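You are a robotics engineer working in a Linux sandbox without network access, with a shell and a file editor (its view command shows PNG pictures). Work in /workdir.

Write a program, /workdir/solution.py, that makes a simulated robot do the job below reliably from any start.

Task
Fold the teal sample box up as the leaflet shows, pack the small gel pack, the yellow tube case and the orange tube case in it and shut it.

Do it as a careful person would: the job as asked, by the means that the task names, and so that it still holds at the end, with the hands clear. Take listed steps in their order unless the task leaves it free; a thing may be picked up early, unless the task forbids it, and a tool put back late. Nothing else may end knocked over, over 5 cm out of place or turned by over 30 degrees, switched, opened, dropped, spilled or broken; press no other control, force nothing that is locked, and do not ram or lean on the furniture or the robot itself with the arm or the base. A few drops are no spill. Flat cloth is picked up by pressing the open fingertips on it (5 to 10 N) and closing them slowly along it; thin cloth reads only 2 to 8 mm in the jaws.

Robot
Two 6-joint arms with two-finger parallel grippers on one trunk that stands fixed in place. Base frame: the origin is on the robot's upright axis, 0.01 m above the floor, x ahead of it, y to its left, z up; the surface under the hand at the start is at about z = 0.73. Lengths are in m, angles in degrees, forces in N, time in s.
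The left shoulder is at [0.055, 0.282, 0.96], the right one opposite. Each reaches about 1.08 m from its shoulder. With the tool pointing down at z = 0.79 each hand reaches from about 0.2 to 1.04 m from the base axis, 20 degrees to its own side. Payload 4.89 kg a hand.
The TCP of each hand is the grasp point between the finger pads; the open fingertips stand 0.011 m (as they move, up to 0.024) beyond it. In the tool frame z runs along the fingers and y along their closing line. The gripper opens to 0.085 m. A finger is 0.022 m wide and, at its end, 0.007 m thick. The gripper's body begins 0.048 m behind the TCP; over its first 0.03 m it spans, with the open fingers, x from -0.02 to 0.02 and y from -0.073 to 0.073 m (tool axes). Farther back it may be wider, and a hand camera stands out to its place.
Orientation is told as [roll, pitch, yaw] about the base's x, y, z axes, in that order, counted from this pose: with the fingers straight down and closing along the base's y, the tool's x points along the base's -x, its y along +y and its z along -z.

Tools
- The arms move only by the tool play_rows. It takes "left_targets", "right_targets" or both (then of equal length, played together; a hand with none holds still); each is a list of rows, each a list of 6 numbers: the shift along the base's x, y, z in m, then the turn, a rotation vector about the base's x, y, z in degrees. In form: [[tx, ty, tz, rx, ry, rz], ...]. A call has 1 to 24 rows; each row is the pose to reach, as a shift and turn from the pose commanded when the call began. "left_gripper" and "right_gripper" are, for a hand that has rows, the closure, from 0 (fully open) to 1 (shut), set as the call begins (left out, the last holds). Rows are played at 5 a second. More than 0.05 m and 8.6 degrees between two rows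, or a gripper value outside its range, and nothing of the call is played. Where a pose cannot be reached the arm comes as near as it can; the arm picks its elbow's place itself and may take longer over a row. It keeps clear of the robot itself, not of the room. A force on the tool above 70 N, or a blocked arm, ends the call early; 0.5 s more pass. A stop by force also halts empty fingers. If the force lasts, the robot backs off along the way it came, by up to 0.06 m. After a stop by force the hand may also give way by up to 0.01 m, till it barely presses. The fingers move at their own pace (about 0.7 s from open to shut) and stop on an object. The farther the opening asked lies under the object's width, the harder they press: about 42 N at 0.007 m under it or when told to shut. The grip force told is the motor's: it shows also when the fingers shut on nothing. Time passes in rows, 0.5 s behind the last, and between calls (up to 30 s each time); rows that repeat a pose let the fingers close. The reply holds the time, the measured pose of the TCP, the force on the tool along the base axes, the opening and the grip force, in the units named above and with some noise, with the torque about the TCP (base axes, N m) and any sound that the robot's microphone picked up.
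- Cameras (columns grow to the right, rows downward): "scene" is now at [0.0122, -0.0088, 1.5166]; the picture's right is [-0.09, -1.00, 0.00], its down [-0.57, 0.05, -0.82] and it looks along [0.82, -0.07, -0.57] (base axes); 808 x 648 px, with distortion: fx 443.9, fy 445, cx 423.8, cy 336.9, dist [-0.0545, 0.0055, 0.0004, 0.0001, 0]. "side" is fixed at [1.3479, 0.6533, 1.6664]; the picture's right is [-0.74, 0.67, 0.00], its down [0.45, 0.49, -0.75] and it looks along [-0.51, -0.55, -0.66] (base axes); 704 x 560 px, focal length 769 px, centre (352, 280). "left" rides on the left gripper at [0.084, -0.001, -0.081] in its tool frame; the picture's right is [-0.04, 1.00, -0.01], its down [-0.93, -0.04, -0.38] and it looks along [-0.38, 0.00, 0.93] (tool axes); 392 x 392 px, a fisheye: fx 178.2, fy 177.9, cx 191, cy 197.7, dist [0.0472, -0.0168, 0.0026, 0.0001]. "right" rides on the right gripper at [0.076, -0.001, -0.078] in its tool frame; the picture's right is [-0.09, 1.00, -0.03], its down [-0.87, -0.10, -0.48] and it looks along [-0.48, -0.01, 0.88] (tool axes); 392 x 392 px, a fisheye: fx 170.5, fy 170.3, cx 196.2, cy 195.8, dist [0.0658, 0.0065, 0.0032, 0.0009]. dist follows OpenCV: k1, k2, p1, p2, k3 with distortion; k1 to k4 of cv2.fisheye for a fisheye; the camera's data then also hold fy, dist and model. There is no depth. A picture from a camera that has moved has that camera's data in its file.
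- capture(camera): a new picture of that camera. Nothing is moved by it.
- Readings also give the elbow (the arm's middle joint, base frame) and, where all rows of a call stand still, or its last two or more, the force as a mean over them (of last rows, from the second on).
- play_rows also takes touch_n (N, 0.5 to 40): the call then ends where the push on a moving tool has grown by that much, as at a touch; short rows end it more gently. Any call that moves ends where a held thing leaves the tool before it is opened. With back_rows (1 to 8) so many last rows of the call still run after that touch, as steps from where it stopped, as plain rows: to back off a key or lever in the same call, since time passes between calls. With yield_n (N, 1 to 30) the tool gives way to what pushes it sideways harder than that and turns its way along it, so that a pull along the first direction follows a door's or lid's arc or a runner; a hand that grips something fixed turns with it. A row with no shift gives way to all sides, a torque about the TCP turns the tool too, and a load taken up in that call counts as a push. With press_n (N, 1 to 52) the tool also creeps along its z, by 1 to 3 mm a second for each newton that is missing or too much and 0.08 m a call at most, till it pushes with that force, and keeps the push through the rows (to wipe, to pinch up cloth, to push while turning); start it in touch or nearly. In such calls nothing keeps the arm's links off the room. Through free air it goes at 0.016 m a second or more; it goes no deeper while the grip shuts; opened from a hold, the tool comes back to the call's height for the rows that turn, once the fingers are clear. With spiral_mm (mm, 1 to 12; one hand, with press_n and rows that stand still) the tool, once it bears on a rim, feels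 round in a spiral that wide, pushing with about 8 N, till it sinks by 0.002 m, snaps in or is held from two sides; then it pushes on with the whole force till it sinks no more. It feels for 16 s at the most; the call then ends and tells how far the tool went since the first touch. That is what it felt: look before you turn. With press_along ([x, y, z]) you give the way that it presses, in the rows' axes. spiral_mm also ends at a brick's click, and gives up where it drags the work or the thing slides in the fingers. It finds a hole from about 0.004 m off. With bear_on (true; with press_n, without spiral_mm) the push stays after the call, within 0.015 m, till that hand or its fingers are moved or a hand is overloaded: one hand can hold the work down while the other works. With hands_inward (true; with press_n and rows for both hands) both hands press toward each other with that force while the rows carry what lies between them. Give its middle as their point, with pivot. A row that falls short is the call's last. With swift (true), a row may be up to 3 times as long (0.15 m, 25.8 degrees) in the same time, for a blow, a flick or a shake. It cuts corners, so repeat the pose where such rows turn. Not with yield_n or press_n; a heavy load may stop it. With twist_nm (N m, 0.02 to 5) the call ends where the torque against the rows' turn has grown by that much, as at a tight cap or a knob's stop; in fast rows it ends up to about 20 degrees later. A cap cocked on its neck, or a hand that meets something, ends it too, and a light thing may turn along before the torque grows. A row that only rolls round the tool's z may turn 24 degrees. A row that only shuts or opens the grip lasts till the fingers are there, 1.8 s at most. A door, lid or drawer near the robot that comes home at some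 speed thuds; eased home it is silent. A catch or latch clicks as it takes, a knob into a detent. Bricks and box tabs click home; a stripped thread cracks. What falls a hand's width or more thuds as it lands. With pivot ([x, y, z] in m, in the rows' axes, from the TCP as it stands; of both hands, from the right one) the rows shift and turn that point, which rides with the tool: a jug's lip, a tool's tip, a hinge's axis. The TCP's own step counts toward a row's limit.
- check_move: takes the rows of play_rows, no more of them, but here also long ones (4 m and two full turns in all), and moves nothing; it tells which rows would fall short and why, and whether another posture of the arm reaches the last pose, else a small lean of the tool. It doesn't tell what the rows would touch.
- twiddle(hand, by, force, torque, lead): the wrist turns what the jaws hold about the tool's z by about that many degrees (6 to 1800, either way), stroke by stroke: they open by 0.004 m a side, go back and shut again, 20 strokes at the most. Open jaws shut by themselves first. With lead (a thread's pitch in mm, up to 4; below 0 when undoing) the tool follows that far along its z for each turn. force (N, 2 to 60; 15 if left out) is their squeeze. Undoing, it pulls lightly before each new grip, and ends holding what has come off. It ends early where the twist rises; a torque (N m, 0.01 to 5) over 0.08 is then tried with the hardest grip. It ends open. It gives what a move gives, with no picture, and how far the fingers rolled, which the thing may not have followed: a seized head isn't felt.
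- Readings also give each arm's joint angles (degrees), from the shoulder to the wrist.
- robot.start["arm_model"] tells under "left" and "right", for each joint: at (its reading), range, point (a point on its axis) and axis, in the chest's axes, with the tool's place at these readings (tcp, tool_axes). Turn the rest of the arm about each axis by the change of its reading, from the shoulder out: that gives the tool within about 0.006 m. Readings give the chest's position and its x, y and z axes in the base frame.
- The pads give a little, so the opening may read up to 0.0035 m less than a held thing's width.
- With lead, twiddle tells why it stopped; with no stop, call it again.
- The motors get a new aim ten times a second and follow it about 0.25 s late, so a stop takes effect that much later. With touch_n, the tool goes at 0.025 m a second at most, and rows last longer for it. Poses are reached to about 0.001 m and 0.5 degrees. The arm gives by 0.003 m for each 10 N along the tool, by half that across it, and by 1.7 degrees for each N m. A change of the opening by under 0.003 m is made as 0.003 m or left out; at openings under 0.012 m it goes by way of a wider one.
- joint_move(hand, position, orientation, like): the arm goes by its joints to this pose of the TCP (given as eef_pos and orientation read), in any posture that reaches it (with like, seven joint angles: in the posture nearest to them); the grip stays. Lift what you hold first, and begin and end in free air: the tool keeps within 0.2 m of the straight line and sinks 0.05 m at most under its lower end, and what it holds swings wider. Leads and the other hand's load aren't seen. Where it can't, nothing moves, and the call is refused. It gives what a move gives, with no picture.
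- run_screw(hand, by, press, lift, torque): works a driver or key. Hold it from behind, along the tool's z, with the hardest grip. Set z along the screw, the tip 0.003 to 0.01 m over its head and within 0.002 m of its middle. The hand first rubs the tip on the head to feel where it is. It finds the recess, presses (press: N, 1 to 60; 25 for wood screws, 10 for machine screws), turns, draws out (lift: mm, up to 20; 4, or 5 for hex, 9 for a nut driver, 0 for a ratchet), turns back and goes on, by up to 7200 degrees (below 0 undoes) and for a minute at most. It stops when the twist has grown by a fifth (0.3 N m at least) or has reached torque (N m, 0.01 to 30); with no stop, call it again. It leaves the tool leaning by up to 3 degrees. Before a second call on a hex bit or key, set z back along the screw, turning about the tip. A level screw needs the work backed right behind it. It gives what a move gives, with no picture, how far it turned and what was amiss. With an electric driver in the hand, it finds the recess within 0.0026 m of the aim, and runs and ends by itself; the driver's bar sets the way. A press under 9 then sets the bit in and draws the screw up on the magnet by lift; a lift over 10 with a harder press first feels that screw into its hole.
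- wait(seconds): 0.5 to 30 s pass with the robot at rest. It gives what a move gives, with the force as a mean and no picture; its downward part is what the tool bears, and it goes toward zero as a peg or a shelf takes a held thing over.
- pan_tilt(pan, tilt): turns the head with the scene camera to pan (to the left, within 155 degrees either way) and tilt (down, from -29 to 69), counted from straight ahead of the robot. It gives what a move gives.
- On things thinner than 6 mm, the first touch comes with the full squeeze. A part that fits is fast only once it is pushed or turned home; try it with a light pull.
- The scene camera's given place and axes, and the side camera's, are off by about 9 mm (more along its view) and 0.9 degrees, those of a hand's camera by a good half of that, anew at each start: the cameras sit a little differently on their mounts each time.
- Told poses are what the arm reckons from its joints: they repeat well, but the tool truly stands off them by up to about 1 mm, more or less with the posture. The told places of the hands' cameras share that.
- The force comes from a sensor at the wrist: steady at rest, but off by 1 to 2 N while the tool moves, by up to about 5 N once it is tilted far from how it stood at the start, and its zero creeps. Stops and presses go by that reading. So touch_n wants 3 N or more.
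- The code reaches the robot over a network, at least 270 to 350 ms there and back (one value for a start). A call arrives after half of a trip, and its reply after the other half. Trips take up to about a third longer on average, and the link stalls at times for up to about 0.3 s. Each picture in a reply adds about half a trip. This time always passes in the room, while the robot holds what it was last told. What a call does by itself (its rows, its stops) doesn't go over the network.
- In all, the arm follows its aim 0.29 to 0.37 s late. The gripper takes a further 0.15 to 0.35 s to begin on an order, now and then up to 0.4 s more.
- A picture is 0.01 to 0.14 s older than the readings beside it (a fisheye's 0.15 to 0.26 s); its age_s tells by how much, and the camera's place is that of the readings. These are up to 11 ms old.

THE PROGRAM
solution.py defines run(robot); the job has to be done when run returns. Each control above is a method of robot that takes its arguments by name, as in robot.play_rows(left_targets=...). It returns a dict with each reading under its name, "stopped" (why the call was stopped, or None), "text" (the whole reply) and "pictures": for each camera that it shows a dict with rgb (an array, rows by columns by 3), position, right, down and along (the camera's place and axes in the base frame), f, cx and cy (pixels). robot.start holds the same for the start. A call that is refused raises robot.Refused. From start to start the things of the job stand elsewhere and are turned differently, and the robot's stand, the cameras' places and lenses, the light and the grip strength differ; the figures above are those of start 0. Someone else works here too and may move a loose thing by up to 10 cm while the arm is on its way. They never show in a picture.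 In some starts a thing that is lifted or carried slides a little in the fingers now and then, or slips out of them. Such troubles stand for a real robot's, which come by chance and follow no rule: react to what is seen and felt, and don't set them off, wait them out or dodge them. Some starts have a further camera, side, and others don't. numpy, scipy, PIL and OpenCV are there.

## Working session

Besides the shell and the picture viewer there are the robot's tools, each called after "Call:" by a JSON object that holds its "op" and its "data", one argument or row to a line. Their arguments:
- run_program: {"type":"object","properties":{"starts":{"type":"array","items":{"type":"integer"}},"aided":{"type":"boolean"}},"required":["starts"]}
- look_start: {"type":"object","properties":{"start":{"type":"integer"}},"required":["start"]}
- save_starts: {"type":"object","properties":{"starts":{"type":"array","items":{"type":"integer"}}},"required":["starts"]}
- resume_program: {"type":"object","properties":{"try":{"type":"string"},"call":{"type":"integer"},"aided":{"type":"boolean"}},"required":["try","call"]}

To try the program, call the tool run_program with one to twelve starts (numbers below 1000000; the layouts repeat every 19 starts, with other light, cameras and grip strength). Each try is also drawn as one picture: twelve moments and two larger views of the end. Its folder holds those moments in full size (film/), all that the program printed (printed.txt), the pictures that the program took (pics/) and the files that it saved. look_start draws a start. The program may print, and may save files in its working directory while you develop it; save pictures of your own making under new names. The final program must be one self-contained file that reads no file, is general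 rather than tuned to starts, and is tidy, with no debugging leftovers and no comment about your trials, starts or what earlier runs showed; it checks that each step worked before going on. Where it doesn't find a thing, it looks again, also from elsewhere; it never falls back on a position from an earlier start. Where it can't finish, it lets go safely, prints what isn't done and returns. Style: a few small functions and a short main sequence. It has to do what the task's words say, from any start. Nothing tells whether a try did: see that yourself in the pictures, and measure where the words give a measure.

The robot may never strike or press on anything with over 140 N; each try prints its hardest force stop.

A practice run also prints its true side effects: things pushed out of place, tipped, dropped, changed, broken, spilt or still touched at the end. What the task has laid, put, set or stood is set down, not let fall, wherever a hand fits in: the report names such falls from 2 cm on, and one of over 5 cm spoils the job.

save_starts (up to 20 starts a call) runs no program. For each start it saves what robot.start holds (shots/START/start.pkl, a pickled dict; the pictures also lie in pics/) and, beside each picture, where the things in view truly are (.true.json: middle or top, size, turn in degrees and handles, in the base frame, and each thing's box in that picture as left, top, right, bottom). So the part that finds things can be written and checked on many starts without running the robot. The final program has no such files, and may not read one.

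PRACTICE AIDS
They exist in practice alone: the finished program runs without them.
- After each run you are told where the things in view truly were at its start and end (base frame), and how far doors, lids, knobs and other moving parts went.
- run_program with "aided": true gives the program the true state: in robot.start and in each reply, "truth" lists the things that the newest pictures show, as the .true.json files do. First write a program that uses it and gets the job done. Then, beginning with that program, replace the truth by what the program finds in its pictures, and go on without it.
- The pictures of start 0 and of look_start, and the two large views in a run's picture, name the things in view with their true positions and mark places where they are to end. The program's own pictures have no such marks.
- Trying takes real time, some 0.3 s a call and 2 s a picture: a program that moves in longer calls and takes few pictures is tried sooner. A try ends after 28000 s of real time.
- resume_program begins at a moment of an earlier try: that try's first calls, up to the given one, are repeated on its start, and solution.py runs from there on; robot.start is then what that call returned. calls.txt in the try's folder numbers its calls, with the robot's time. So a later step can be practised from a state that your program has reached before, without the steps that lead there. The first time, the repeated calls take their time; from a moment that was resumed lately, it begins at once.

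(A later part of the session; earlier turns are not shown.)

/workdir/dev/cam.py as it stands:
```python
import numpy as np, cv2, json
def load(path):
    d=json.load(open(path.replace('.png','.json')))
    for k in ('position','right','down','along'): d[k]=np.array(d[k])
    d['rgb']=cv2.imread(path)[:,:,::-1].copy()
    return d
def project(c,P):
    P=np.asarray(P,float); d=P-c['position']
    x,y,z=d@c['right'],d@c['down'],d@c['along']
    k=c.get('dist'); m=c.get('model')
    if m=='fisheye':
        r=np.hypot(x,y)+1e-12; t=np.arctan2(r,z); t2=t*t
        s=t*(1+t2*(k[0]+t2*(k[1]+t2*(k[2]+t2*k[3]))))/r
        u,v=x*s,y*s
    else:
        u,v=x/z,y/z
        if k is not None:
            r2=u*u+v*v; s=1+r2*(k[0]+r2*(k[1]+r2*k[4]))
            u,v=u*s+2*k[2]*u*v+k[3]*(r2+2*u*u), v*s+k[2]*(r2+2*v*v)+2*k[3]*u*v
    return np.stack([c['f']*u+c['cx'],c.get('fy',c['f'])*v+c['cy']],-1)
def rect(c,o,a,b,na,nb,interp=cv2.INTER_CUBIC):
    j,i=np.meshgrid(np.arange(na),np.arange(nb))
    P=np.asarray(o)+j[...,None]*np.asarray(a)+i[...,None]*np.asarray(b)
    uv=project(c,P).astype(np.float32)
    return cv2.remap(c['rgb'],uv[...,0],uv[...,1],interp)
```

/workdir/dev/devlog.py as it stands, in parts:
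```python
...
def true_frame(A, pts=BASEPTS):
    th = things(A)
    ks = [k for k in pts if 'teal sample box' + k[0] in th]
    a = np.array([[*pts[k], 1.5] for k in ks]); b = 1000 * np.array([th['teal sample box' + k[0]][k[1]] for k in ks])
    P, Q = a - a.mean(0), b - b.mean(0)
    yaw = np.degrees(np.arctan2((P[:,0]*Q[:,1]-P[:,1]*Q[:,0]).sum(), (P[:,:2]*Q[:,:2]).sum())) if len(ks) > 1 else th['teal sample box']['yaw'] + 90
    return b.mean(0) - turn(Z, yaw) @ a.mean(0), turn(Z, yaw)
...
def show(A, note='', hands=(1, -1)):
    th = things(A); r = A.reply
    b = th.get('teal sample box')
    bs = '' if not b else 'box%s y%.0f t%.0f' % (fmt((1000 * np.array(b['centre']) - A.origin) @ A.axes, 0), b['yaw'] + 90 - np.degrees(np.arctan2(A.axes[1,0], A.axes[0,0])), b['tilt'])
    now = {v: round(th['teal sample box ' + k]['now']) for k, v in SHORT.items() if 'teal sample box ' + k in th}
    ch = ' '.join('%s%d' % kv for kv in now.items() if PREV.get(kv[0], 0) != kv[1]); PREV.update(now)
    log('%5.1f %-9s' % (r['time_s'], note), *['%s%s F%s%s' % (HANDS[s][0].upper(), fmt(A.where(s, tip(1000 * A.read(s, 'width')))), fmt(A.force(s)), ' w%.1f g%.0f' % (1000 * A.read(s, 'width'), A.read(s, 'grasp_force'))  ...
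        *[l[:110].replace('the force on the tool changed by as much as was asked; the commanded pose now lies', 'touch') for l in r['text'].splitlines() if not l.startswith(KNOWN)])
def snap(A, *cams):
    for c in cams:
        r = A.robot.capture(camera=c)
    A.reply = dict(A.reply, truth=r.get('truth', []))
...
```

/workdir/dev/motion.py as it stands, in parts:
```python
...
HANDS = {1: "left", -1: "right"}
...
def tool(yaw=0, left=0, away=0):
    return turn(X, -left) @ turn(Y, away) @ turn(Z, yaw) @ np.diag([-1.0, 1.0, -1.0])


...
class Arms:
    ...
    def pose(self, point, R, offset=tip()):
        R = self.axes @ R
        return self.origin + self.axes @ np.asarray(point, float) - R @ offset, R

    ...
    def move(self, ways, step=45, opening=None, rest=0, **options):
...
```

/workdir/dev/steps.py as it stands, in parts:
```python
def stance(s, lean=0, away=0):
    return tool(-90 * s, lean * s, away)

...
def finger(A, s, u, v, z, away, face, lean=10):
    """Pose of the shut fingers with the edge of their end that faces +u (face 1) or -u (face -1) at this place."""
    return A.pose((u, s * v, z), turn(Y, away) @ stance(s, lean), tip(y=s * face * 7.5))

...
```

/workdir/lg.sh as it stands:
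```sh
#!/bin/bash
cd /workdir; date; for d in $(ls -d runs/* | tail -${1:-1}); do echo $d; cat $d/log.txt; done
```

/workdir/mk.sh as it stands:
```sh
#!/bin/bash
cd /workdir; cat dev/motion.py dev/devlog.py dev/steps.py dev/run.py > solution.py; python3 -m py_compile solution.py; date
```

```bash
cd /workdir; cat > dev/view.py <<'EOF'
import sys, glob
sys.path.insert(0,'/workdir/dev')
import cam, numpy as np
from PIL import Image
# usage: view.py run cam[:index] ... ; crops scene/side pictures round a point
run=sorted(glob.glob('/workdir/runs/%s*'%sys.argv[1]))[-1]
P=np.array([[0.70,0.015,0.76]])
tiles=[]
for spec in sys.argv[2:]:
    if spec.startswith('@'):
        P=np.array([[float(x) for x in spec[1:].split(',')]]); continue
    name,_,i=spec.partition(':')
    f=sorted(glob.glob(run+'/pics/*_%s.png'%name))[int(i or -1)]
    a=Image.open(f).convert('RGB')
    if name in('scene','side'):
        x,y=cam.project(cam.load(f),P)[0].astype(int); r=130 if name=='side' else 95
        a=a.crop((x-r,y-r,x+r,y+r))
    tiles.append(a.resize((620,620),Image.LANCZOS))
n=min(len(tiles),2 if len(tiles)<=4 else 3); sz=620 if len(tiles)<=2 else 500
M=Image.new('RGB',(sz*n,sz*((len(tiles)+n-1)//n)))
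for k,t in enumerate(tiles): M.paste(t.resize((sz,sz),Image.LANCZOS),(sz*(k%n),sz*(k//n)))
M.save('/workdir/tmp/a.png')
EOF
python3 dev/view.py 024 right side
```

```text
(no output)
```

View /workdir/tmp/a.png

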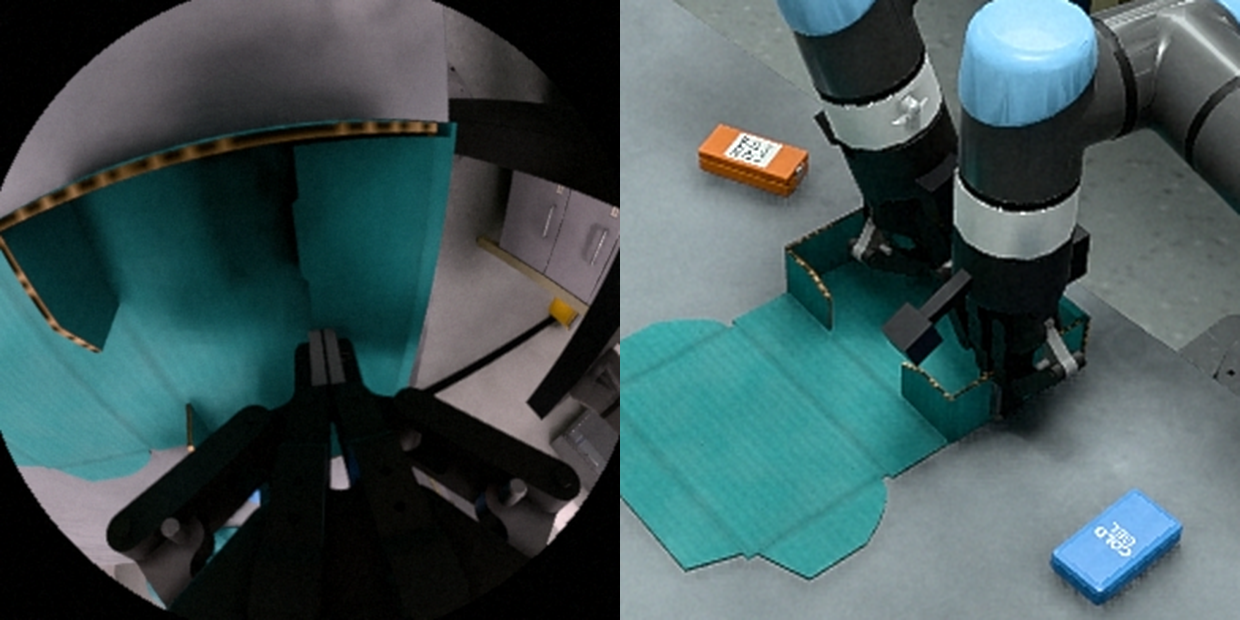

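```bash
cd /workdir; grep -n "155.8" runs/024_start0/calls.txt; cat > dev/run.py <<'EOF'


def run(robot):
    A = Arms(robot)
    snap(A, 'scene')
    A.origin, A.axes = true_frame(A)
    s = -1
    R = stance(s, 0)
    A.move({s: [finger(A, s, -15, 0, 40, 15, -1), A.pose((-10, -15, 70), R), A.pose((-42, -15, 70), R)]})
    show(A, 'free', [s])
    A.move({s: [A.pose((-42, -15, 70), R)]}, opening=62, rest=3)
    A.move({s: [(*A.pose((-42, -15, 6), R), 20)]})
    show(A, 'down', [s])
    A.move({1: [A.aim[1]]}, opening=30)
    for w in (44, 30, 22, 15, 8, 0, 30):
        A.move({s: [A.pose((-63 + max(w, 10) / 2, -15, 8), R)]}, opening=w, rest=3)
        show(A, 'w%d' % w, [s])
    snap(A, 'scene', 'right', 'side')
    show(A)
EOF
./mk.sh
```

```text
71:71 155.8 s play_rows
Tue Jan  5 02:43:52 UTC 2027
```

Call:
{"op": "resume_program", "data": {
  "try": "023_start0",
  "call": 59,
  "aided": true
}}

```text
start 0: the program ran to its end; ended at 166 s after 15 calls; force stops 0; side effects: sb box inner is still touched; picture: runs/025_start0/film.png
truly, at the start (base frame, m): teal sample box middle [0.756, 0.013, 0.732], turned -100.0 degrees; small gel pack middle [0.74, 0.238, 0.739]; teal sample box inside top [0.757, 0.012, 0.733], turned -100.0 degrees; yellow tube case middle [0.891, -0.203, 0.741], turned -7.0 degrees; orange tube case middle [0.666, -0.204, 0.741], turned -158.0 degrees; teal sample box left front ear middle [0.691, 0.14, 0.732], turned to -0.0 degrees (shut 90.0, open 0.0); teal sample box left side middle [0.776, 0.125, 0.732], turned to 0.0 degrees (shut 90.0, open 0.0); teal sample box wall top middle [0.647, 0.032, 0.732], turned to -0.0 degrees (shut 90.0, open 0.0); teal sample box inner wall middle [0.622, 0.037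, 0.732], turned to 0.0 degrees (shut 90.0, open 0.0); teal sample box front wall middle [0.673, 0.028, 0.732], turned to -0.0 degrees (shut 90.0, open 0.0); teal sample box left back ear middle [0.858, 0.11, 0.732], turned to 0.0 degrees (shut 90.0, open 0.0); teal sample box back wall middle [0.838, -0.003, 0.732], turned to -0.0 degrees (shut 90.0, open 0.0); teal sample box right front ear middle [0.65, -0.084, 0.732], turned to -0.0 degrees (shut 90.0, open 0.0); teal sample box left lid wing middle [0.937, 0.085, 0.732], turned to 0.0 degrees (shut 90.0, open 0.0); teal sample box right side middle [0.735, -0.1, 0.732], turned to 0.0 degrees (shut 90.0, open 0.0); teal lab t-shirt middle [0.96, 0.484, 0.776], its own corners (two of the hem, then the upper outer ends) [[1.002, 0.582, 0.732], [0.984, 0.551, 0.732], [0.921, 0.582, 0.761], [0.934, 0.58, 0.734]], the middle of its top edge [0.938, 0.426, 0.809], 12% lying open
truly, at the end (base frame, m): teal sample box middle [0.671, 0.015, 0.732], turned -95.0 degrees; small gel pack middle [0.74, 0.238, 0.739]; teal sample box inside top [0.672, 0.015, 0.733], turned -95.0 degrees; yellow tube case middle [0.891, -0.203, 0.741], turned -7.0 degrees; orange tube case middle [0.666, -0.204, 0.741], turned -158.0 degrees; teal sample box left side middle [0.679, 0.108, 0.754], turned to 86.1 degrees (shut 90.0, open 0.0); teal sample box left back ear middle [0.734, 0.077, 0.756], turned to 92.0 degrees (shut 90.0, open 0.0); teal sample box inner wall middle [0.592, 0.021, 0.742], turned to 50.1 degrees (shut 90.0, open 0.0); teal sample box right front ear middle [0.612, -0.046, 0.757], turned to 100.4 degrees (shut 90.0, open 0.0); teal sample box front wall middle [0.587, 0.022, 0.735], turned to 8.2 degrees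 (shut 90.0, open 0.0); teal sample box wall top middle [0.567, 0.024, 0.741], turned to 125.2 degrees (shut 90.0, open 0.0); teal sample box left front ear middle [0.624, 0.084, 0.756], turned to 100.8 degrees (shut 90.0, open 0.0); teal sample box right side middle [0.663, -0.079, 0.754], turned to 84.5 degrees (shut 90.0, open 0.0); teal sample box right back ear middle [0.723, -0.058, 0.757], turned to 89.2 degrees (shut 90.0, open 0.0); teal sample box back wall middle [0.755, 0.008, 0.732], turned to -0.0 degrees (shut 90.0, open 0.0); teal sample box left lid wing middle [0.845, 0.104, 0.732], turned to 0.1 degrees (shut 90.0, open 0.0)
truly, parts that move: teal sample box left front ear turns from 90 (shut) to 0 (open) degrees: -0 at the start, -0 to 100.8 on the way, 100.8 at the end; teal sample box left side turns from 90 (shut) to 0 (open) degrees: 0 at the start, 0 to 90 on the way, 86.1 at the end; teal sample box wall top turns from 90 (shut) to 0 (open) degrees: -0 at the start, -0 to 125.2 on the way, 125.2 at the end; teal sample box inner wall turns from 90 (shut) to 0 (open) degrees: 0 at the start, 0 to 55.3 on the way, 50.1 at the end; teal sample box front wall turns from 90 (shut) to 0 (open) degrees: -0 at the start, -0 to 90.5 on the way, 8.2 at the end; teal sample box left back ear turns from 90 (shut) to 0 (open) degrees: 0 at the start, 0 to 92 on the way, 92 at the end; teal sample box back wall turns from 90 (shut) to 0 (open) degrees: -0 at the start, -0.1 to -0 on the way, -0 at the end; teal sample box right front ear turns from 90 (shut) to 0 (open) degrees: -0 at the start, -0 to 100.4 on the way, 100.4 at the end
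```

```bash
cd /workdir; ./lg.sh
```

```text
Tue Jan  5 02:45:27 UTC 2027
runs/025_start0
144.1 free      R(-45.5 -14.6 66.2) F(0.5 0.3 0.3) box(1 0 1) y1 t0 LS90 RS86 LFE87 RFE84 LBE92 RBE89 FW50 WT56 IW26
149.7 down      R(-45.1 -14.6 11.7) F(1.2 0.7 3.9) w64.8 g1 box(1 0 1) y1 t0 RFE87 FW0 WT103 IW53
153.2 w44       R(-43.7 -15.2 8.6) F(1.2 0.3 3.5) w45.6 g0 box(3 -1 1) y1 t0 LFE94 RFE94 FW4 WT114 IW52
155.0 w30       R(-50.7 -14.6 6.8) F(1.9 -0.0 2.8) w30.4 g0 box(-5 -0 1) y-0 t0 LS89 LFE98 RFE98 FW7 WT121
156.8 w22       R(-54.9 -15.4 6.5) F(2.0 0.4 2.2) w22.1 g0 box(-15 -1 1) y-0 t0 LS88 RS85 LFE100 RFE99 FW8 WT124 IW51
158.7 w15       R(-59.1 -15.4 6.0) F(1.9 0.6 3.4) w14.9 g0 box(-15 -1 1) y-0 t0 LS87
160.5 w8        R(-60.9 -15.5 5.5) F(1.8 0.2 3.2) w7.9 g0 box(-12 -2 1) y-0 t0 RFE100 WT125
162.7 w0        R(-61.9 -15.8 5.3) F(-0.5 -0.6 2.0) box(-10 -2 1) y-0 t0 
164.6 w30       R(-51.7 -15.1 5.6) F(-1.6 0.1 1.4) w30.0 g0 box(-16 -1 1) y-0 t0 LS86 RS84 LFE101 IW50
164.6           L(14.8 91.9 6.8) F(-0.6 0.3 0.2) w30.0 g0 R(-51.7 -15.1 5.6) F(-1.6 0.1 1.4) w30.0 g0 box(-16 -1 1) y-0 t0 
```

```bash
cd /workdir; grep -n "138.9" runs/023_start0/calls.txt; cat >> dev/steps.py <<'EOF'

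def pinch_front(A, s):
    R = stance(s, 12)
    A.move({s: [A.aim[s]]}, opening=25, rest=1)
    A.move({s: [A.pose((15, s * 91.5, 70), tool(180)), A.pose((-38, s * 50, 70), R)]})
    A.move({s: [A.aim[s], A.aim[s], (*A.pose((-38, s * 45, 6), R), 25)]}, opening=62)
    show(A, 'down')
    for w in (44, 30, 22, 15, 8, 0, 30):
        A.move({s: [A.pose((-63 + max(w, 10) / 2, s * 45, 10), R)]}, opening=w, rest=3)
        show(A, 'w%d' % w, [s])
        if w == 30: A.move({-s: [finger(A, -s, -10, 10, 50, 15, -1)]})
EOF
cat > dev/run.py <<'EOF'


def run(robot):
    A = Arms(robot)
    snap(A, 'scene')
    A.origin, A.axes = true_frame(A)
    pinch_front(A, 1)
    snap(A, 'scene', 'right', 'side')
    show(A)
EOF
./mk.sh
```

```text
57:57 138.9 s play_rows
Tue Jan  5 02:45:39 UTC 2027
```

Call:
{"op": "resume_program", "data": {
  "try": "023_start0",
  "call": 57,
  "aided": true
}}

```text
start 0: the program ran to its end; ended at 174 s after 16 calls; force stops 0; side effects: sb box inner is still touched; picture: runs/026_start0/film.png
truly, at the start (base frame, m): teal sample box middle [0.756, 0.013, 0.732], turned -100.0 degrees; small gel pack middle [0.74, 0.238, 0.739]; teal sample box inside top [0.757, 0.012, 0.733], turned -100.0 degrees; yellow tube case middle [0.891, -0.203, 0.741], turned -7.0 degrees; orange tube case middle [0.666, -0.204, 0.741], turned -158.0 degrees; teal sample box left front ear middle [0.691, 0.14, 0.732], turned to -0.0 degrees (shut 90.0, open 0.0); teal sample box left side middle [0.776, 0.125, 0.732], turned to 0.0 degrees (shut 90.0, open 0.0); teal sample box wall top middle [0.647, 0.032, 0.732], turned to -0.0 degrees (shut 90.0, open 0.0); teal sample box inner wall middle [0.622, 0.037, 0.732], turned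 to 0.0 degrees (shut 90.0, open 0.0); teal sample box front wall middle [0.673, 0.028, 0.732], turned to -0.0 degrees (shut 90.0, open 0.0); teal sample box left back ear middle [0.858, 0.11, 0.732], turned to 0.0 degrees (shut 90.0, open 0.0); teal sample box back wall middle [0.838, -0.003, 0.732], turned to -0.0 degrees (shut 90.0, open 0.0); teal sample box right front ear middle [0.65, -0.084, 0.732], turned to -0.0 degrees (shut 90.0, open 0.0); teal sample box left lid wing middle [0.937, 0.085, 0.732], turned to 0.0 degrees (shut 90.0, open 0.0); teal sample box right side middle [0.735, -0.1, 0.732], turned to 0.0 degrees (shut 90.0, open 0.0); teal lab t-shirt middle [0.96, 0.484, 0.776], its own corners (two of the hem, then the upper outer ends) [[1.002, 0.582, 0.732], [0.984, 0.551, 0.732], [0.921, 0.582, 0.761], [0.934, 0.58, 0.734]], the middle of its top edge [0.938, 0.426, 0.809], 12% lying open
truly, at the end (base frame, m): teal sample box middle [0.658, 0.013, 0.732], turned -104.0 degrees; small gel pack middle [0.74, 0.238, 0.739]; teal sample box inside top [0.659, 0.012, 0.733], turned -104.0 degrees; yellow tube case middle [0.891, -0.203, 0.741], turned -7.0 degrees; orange tube case middle [0.666, -0.204, 0.741], turned -158.0 degrees; teal sample box left front ear middle [0.617, 0.088, 0.755], turned to 89.5 degrees (shut 90.0, open 0.0); teal sample box left side middle [0.68, 0.101, 0.754], turned to 89.5 degrees (shut 90.0, open 0.0); teal sample box inner wall middle [0.615, 0.023, 0.759], turned to 57.9 degrees (shut 90.0, open 0.0); teal sample box wall top middle [0.6, 0.027, 0.777], turned to 88.9 degrees (shut 90.0, open 0.0); teal sample box front wall middle [0.597, 0.028, 0.754], turned to 87.7 degrees (shut 90.0, open 0.0);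 teal sample box right back ear middle [0.698, -0.066, 0.755], turned to 88.9 degrees (shut 90.0, open 0.0); teal sample box back wall middle [0.739, -0.008, 0.732], turned to -0.0 degrees (shut 90.0, open 0.0); teal sample box left back ear middle [0.73, 0.063, 0.754], turned to 91.6 degrees (shut 90.0, open 0.0); teal sample box right side middle [0.635, -0.076, 0.754], turned to 89.4 degrees (shut 90.0, open 0.0); teal sample box right front ear middle [0.585, -0.034, 0.755], turned to 89.4 degrees (shut 90.0, open 0.0); teal sample box lid middle [0.816, -0.028, 0.732], turned to -0.0 degrees (shut 90.0, open 0.0)
truly, parts that move: teal sample box left front ear turns from 90 (shut) to 0 (open) degrees: -0 at the start, -0 to 91.4 on the way, 89.5 at the end; teal sample box left side turns from 90 (shut) to 0 (open) degrees: 0 at the start, 0 to 90 on the way, 89.5 at the end; teal sample box wall top turns from 90 (shut) to 0 (open) degrees: -0 at the start, -0 to 98.6 on the way, 88.9 at the end; teal sample box inner wall turns from 90 (shut) to 0 (open) degrees: 0 at the start, 0 to 67.3 on the way, 57.9 at the end; teal sample box front wall turns from 90 (shut) to 0 (open) degrees: -0 at the start, -0 to 90.7 on the way, 87.7 at the end; teal sample box left back ear turns from 90 (shut) to 0 (open) degrees: 0 at the start, 0 to 92.1 on the way, 91.6 at the end; teal sample box back wall turns from 90 (shut) to 0 (open) degrees: -0 at the start, -0.2 to 0.6 on the way, -0 at the end; teal sample box right front ear turns from 90 (shut) to 0 (open) degrees: -0 at the start, -0 to 100.9 on the way, 89.4 at the end
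```

```bash
cd /workdir; ./lg.sh
```

```text
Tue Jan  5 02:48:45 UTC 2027
runs/026_start0
148.7 down      L(-37.2 46.2 15.5) F(-3.4 -0.1 7.7) w66.8 g5 R(-28.5 0.5 25.8) F(0.5 -0.5 0.2) box(6 -7 1) y-12 t0 LS90 RS90 LFE90 RFE90 LBE92 RBE89 FW91 WT97 IW49
150.5 w44       L(-38.6 45.8 16.0) F(0.3 0.3 5.0) w55.9 g17 box(7 -8 1) y-12 t1 WT96 IW60 BW1
153.1 w30       L(-45.9 45.4 15.1) F(0.6 0.3 4.4) w49.9 g15 box(-2 -9 1) y-13 t0 FW90 WT91 IW67 BW0
158.8 w22       L(-51.1 44.9 12.6) F(0.1 0.7 4.0) w35.2 g16 box(-26 -4 1) y-10 t0 FW89 WT90 IW61
160.6 w15       L(-54.0 45.1 12.8) F(2.9 -0.2 4.8) w35.2 g15 box(-28 -4 1) y-10 t0 FW88 IW62
162.4 w8        L(-56.3 45.1 12.6) F(2.6 -0.3 5.3) w35.2 g15 box(-30 -4 1) y-10 t0 WT91
169.0 w0        L(-56.4 45.1 12.6) F(2.4 -0.0 4.9) w35.2 g14 box(-30 -4 1) y-10 t0 
170.9 w30       L(-47.4 45.0 13.7) F(-2.6 -1.1 7.2) w35.2 g5 box(-27 -5 1) y-10 t0 FW90 WT89 IW46
172.2           L(-46.7 45.4 15.1) F(-0.8 0.4 10.1) w33.6 g3 R(-4.7 -10.3 45.4) F(-0.3 -0.1 -1.0) box(-27 -5 1) y-10 t1 RS89 LFE89 RFE89 FW87 WT87 IW56
```

```bash
cd /workdir; python3 dev/view.py 026 @0.65,0.015,0.76 right side
```

```text
(no output)
```

View /workdir/tmp/a.png

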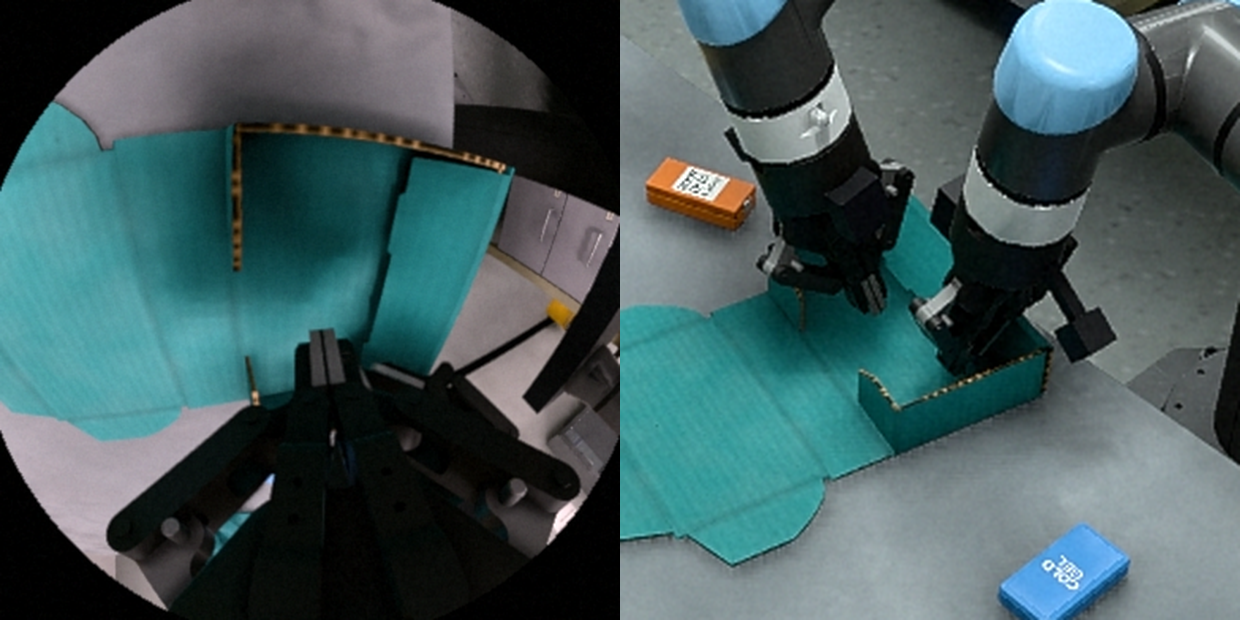

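```bash
cd /workdir; cat >> dev/devlog.py <<'EOF'
import json
AIMS = open('aims.txt', 'w')
_move = Arms.move
def _logged(A, *a, **k):
    try:
        return _move(A, *a, **k)
    finally:
        print(json.dumps([A.reply['time_s'], [x.tolist() for s in HANDS for x in A.aim[s][:2]] + [A.origin.tolist(), A.axes.tolist()]]), file=AIMS, flush=True)
Arms.move = _logged
def resume(robot):
    A = Arms(robot)
    if STATE:
        v = [np.array(x) for x in STATE]
        A.aim, A.origin, A.axes = {1: (v[0], v[1]), -1: (v[2], v[3])}, v[4], v[5]
    else:
        snap(A, 'scene')
        A.origin, A.axes = true_frame(A)
    return A
EOF
cat > dev/state.py <<'EOF'
import sys, glob, json
st=None
if len(sys.argv)>2:
    run=sorted(glob.glob('/workdir/runs/%s*'%sys.argv[1]))[-1]
    t=float(sys.argv[2])
    calls=[l.split() for l in open(run+'/calls.txt')]
    c=min(calls,key=lambda c:abs(float(c[1])-t))
    try:
        rows=[json.loads(l) for l in open(run+'/aims.txt')]
        r=min(rows,key=lambda r:abs(r[0]-t))
        if abs(r[0]-t)<0.2: st=r[1]
    except FileNotFoundError: pass
    print(run,'call',c[0],'state',st is not None,file=sys.stderr)
print('STATE =',repr(st))
EOF
cat > mk.sh <<'EOF'
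#!/bin/bash
cd /workdir; (cat dev/motion.py; python3 dev/state.py "$@"; cat dev/devlog.py dev/steps.py dev/run.py) > solution.py; python3 -m py_compile solution.py; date
EOF
cat > dev/run.py <<'EOF'


def run(robot):
    A = resume(robot)
    A.move({1: [A.aim[1]]}, opening=40, rest=3)
    show(A, 'open')
    A.move({1: [A.pose((15, 91.5, 70), tool(180))]})
    show(A, 'up')
    A.move({1: [finger(A, 1, -80, 100, 70, -8, 1, 18), finger(A, 1, -80, 30, 15, -8, 1, 18), (*finger(A, 1, -63, 12, 10, -8, 1, 18), 8)]})
    show(A, 'backed')
    s = -1
    for u, z in ((-38, 22), (-42, 18), (-45, 18), (-50, 18), (-55, 18), (-60, 18), (-65, 18), (-70, 18), (-75, 18), (-80, 18), (-85, 18), (-45, 18), (-30, 30)):
        A.move({s: [finger(A, s, u, 0, z, 15, -1, 18)]})
        show(A, 'u%d' % u, [s])
    snap(A, 'scene', 'right', 'side')
    show(A)
EOF
./mk.sh
```

```text
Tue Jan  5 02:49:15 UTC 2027
```

Call:
{"op": "resume_program", "data": {
  "try": "023_start0",
  "call": 57,
  "aided": true
}}

```text
start 0: the program ran to its end; ended at 170 s after 20 calls; force stops 0; side effects: sb box front is still touched; sb box inner is still touched; picture: runs/027_start0/film.png
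truly, at the start (base frame, m): teal sample box middle [0.756, 0.013, 0.732], turned -100.0 degrees; small gel pack middle [0.74, 0.238, 0.739]; teal sample box inside top [0.757, 0.012, 0.733], turned -100.0 degrees; yellow tube case middle [0.891, -0.203, 0.741], turned -7.0 degrees; orange tube case middle [0.666, -0.204, 0.741], turned -158.0 degrees; teal sample box left front ear middle [0.691, 0.14, 0.732], turned to -0.0 degrees (shut 90.0, open 0.0); teal sample box left side middle [0.776, 0.125, 0.732], turned to 0.0 degrees (shut 90.0, open 0.0); teal sample box wall top middle [0.647, 0.032, 0.732], turned to -0.0 degrees (shut 90.0, open 0.0); teal sample box inner wall middle [0.622, 0.037, 0.732], turned to 0.0 degrees (shut 90.0, open 0.0); teal sample box front wall middle [0.673, 0.028, 0.732], turned to -0.0 degrees (shut 90.0, open 0.0); teal sample box left back ear middle [0.858, 0.11, 0.732], turned to 0.0 degrees (shut 90.0, open 0.0); teal sample box back wall middle [0.838, -0.003, 0.732], turned to -0.0 degrees (shut 90.0, open 0.0); teal sample box right front ear middle [0.65, -0.084, 0.732], turned to -0.0 degrees (shut 90.0, open 0.0); teal sample box left lid wing middle [0.937, 0.085, 0.732], turned to 0.0 degrees (shut 90.0, open 0.0); teal sample box right side middle [0.735, -0.1, 0.732], turned to 0.0 degrees (shut 90.0, open 0.0); teal lab t-shirt middle [0.96, 0.484, 0.776], its own corners (two of the hem, then the upper outer ends) [[1.002, 0.582, 0.732], [0.984, 0.551, 0.732], [0.921, 0.582, 0.761], [0.934, 0.58, 0.734]], the middle of its top edge [0.938, 0.426, 0.809], 12% lying open
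truly, at the end (base frame, m): teal sample box middle [0.673, -0.028, 0.734], turned -94.0 degrees; small gel pack middle [0.74, 0.238, 0.739]; teal sample box inside top [0.675, -0.028, 0.735], turned -94.0 degrees; yellow tube case middle [0.89, -0.212, 0.741], turned -1.0 degrees; orange tube case middle [0.666, -0.204, 0.741], turned -158.0 degrees; teal sample box left front ear middle [0.619, 0.04, 0.755], turned to 88.4 degrees (shut 90.0, open 0.0); teal sample box inner wall middle [0.62, -0.023, 0.777], turned to 92.6 degrees (shut 90.0, open 0.0); teal sample box left side middle [0.68, 0.064, 0.754], turned to 89.6 degrees (shut 90.0, open 0.0); teal sample box front wall middle [0.604, -0.022, 0.755], turned to 71.0 degrees (shut 90.0, open 0.0); teal sample box wall top middle [0.598, -0.021, 0.78], turned to 30.9 degrees (shut 90.0, open 0.0); teal sample box left back ear middle [0.736, 0.034, 0.755], turned to 90.4 degrees (shut 90.0, open 0.0); teal sample box back wall middle [0.757, -0.035, 0.734], turned to -0.0 degrees (shut 90.0, open 0.0); teal sample box right front ear middle [0.609, -0.086, 0.758], turned to 88.4 degrees (shut 90.0, open 0.0); teal sample box right back ear middle [0.727, -0.098, 0.758], turned to 89.1 degrees (shut 90.0, open 0.0); teal sample box right side middle [0.666, -0.119, 0.759], turned to 89.6 degrees (shut 90.0, open 0.0); teal sample box lid middle [0.836, -0.041, 0.734], turned to 0.2 degrees (shut 90.0, open 0.0)
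truly, parts that move: teal sample box left front ear turns from 90 (shut) to 0 (open) degrees: -0 at the start, -0 to 90.1 on the way, 88.4 at the end; teal sample box left side turns from 90 (shut) to 0 (open) degrees: 0 at the start, 0 to 90 on the way, 89.6 at the end; teal sample box wall top turns from 90 (shut) to 0 (open) degrees: -0 at the start, -0 to 98.6 on the way, 30.9 at the end; teal sample box inner wall turns from 90 (shut) to 0 (open) degrees: 0 at the start, 0 to 121.8 on the way, 92.6 at the end; teal sample box front wall turns from 90 (shut) to 0 (open) degrees: -0 at the start, -0 to 90.6 on the way, 71 at the end; teal sample box left back ear turns from 90 (shut) to 0 (open) degrees: 0 at the start, 0 to 92.1 on the way, 90.4 at the end; teal sample box back wall turns from 90 (shut) to 0 (open) degrees: -0 at the start, -1.1 to -0 on the way, -0 at the end; teal sample box right front ear turns from 90 (shut) to 0 (open) degrees: -0 at the start, -0 to 91.1 on the way, 88.4 at the end
```

```bash
cd /workdir; ./lg.sh
```

```text
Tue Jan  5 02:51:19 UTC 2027
runs/027_start0
142.3 open      L(12.6 91.9 7.6) F(-0.8 -0.1 -0.1) w40.0 g0 R(-26.8 0.7 28.5) F(-0.1 0.9 4.8) box(-1 0 1) y0 t0 LS90 RS90 LFE90 RFE90 LBE92 RBE89 FW91 WT98 IW28
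143.7 up        L(13.2 94.6 57.6) F(-1.9 3.8 -33.2) w37.9 g0 R(-21.0 2.9 43.8) F(0.1 -2.7 34.0) box(-2 1 1) y0 t0 LFE89 RFE89 FW85 WT86 IW19
149.5 backed    L(-70.9 11.8 12.4) F(-3.1 2.0 3.7) w45.1 g2 R(-27.7 -0.0 25.6) F(2.4 -1.5 -0.6) box(-12 -42 1) y0 t0 LFE88 RFE88 LBE90 FW71 WT83 IW30
150.7 u-38      R(-30.1 0.3 17.8) F(4.1 0.9 0.9) box(-13 -44 1) y0 t0 WT82 IW32
151.9 u-42      R(-32.9 -0.8 15.0) F(9.8 -1.0 2.7) box(-16 -45 1) y-2 t0 FW72 WT78 IW37
153.2 u-45      R(-34.4 -1.4 15.0) F(12.6 -2.6 0.5) box(-19 -46 1) y-4 t0 IW38
155.2 u-50      R(-37.8 -2.4 14.6) F(17.0 -4.5 -1.9) box(-23 -48 1) y-5 t0 WT76 IW40
156.4 u-55      R(-40.5 -2.8 14.0) F(25.4 -4.9 -3.8) box(-27 -49 1) y-6 t0 WT74 IW44
157.6 u-60      R(-43.2 -3.3 14.1) F(31.6 -7.0 -4.2) box(-30 -51 3) y-8 t1 WT71 IW47
158.9 u-65      R(-46.4 -4.6 13.8) F(33.6 -10.3 -6.3) box(-34 -53 5) y-10 t3 LFE89 RFE89 FW73 WT64 IW57 BW-1
160.1 u-70      R(-53.0 -5.7 13.7) F(30.9 -12.6 -0.4) box(-37 -56 12) y-13 t7 FW76 WT25 IW101
162.1 u-75      R(-56.7 -5.4 15.3) F(32.8 -14.5 -0.7) box(-41 -58 15) y-15 t10 FW77 WT9 IW116
163.3 u-80      R(-59.4 -5.9 15.8) F(37.4 -15.6 -3.4) box(-44 -59 15) y-17 t11 WT4 IW119
164.7 u-85      R(-62.2 -6.6 16.0) F(46.1 -15.2 -4.4) box(-48 -60 16) y-18 t11 LS89 WT1 IW122
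166.5 u-45      R(-38.8 0.5 12.6) F(1.3 0.7 -1.6) box(-16 -46 2) y-2 t1 LS90 LFE88 RFE88 FW71 WT31 IW93 BW0
168.4 u-30      R(-24.5 -0.4 24.5) F(-1.4 -0.4 -1.3) box(-13 -44 3) y0 t1 
168.4           L(-70.4 11.4 12.6) F(-0.2 -1.8 4.1) w46.0 g5 R(-24.5 -0.4 24.5) F(-1.4 -0.4 -1.3) box(-13 -44 3) y0 t1 
```

```bash
cd /workdir; python3 - <<'EOF'
import pickle, numpy as np
s=pickle.load(open('shots/0/start.pkl','rb'))
np.set_printoptions(precision=4,suppress=True)
print([k for k in s])
m=s['arm_model']['left']
print(m if not isinstance(m,dict) else {k:v for k,v in m.items()})
EOF
```

```text
['stopped', 'text', 'time_s', 'left_eef_pos', 'left_orientation', 'left_ft_force', 'left_moment', 'left_width', 'left_grasp_force', 'left_joint angles', 'left_elbow', 'right_eef_pos', 'right_orientation', 'right_ft_force', 'right_moment', 'right_width', 'right_grasp_force', 'right_joint angles', 'right_elbow', 'chest position', 'chest axes', 'head pan, tilt', 'pictures', 'arm_model']
{'at': [1.95, 20.43, 0.0, 86.55, 107.04, 90.11, 2.02], 'range': [[-170.0, 170.0], [-95.0, 112.0], [0.0, 0.0], [2.0, 164.0], [-66.0, 273.0], [-170.0, 170.0], [-175.0, 175.0]], 'point': [[0.06, 0.42, 0.0], [0.0553, 0.2821, 0.0], [0.0553, 0.2821, 0.0], [0.2081, 0.408, 0.3983], [0.5827, 0.3952, 0.2837], [0.5784, 0.2683, 0.2837], [0.6785, 0.2651, 0.1838]], 'axis': [[0.0, 0.0, -1.0], [0.0339, 0.9994, 0.0], [0.0, 0.0, 0.0], [0.0339, 0.9994, 0.0], [-0.0339, -0.9994, 0.0], [0.9994, -0.0339, 0.0009], [-0.0009, -0.0018, 1.0]], 'slides': [False, False, False, False, False, False, False], 'tcp': [0.6786, 0.2654, 0.0418], 'tool_axes': [[-1.0, -0.0013, -0.0009], [-0.0013, 1.0, 0.0018], [0.0009, 0.0018, -1.0]]}
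```

```bash
cd /workdir && ls dev runs | head -80 && cat mk.sh lg.sh
```

```text
dev:
cam.py
devlog.py
lib0.py
lib1.py
motion.py
run.py
state.py
steps.py
truebox.json
view.py

runs:
002_start0
003_start0
004_start3
005_start3
006_start3
007_start3
008_start3
009_start3
010_start3
011_start0
012_start0
012_start3
013_start0
014_start0
015_start0
016_start0
017_start0
018_start0
019_start0
020_start0
021_start0
022_start0
023_start0
024_start0
025_start0
026_start0
027_start0
#!/bin/bash
cd /workdir; (cat dev/motion.py; python3 dev/state.py "$@"; cat dev/devlog.py dev/steps.py dev/run.py) > solution.py; python3 -m py_compile solution.py; date
#!/bin/bash
cd /workdir; date; for d in $(ls -d runs/* | tail -${1:-1}); do echo $d; cat $d/log.txt; done
```

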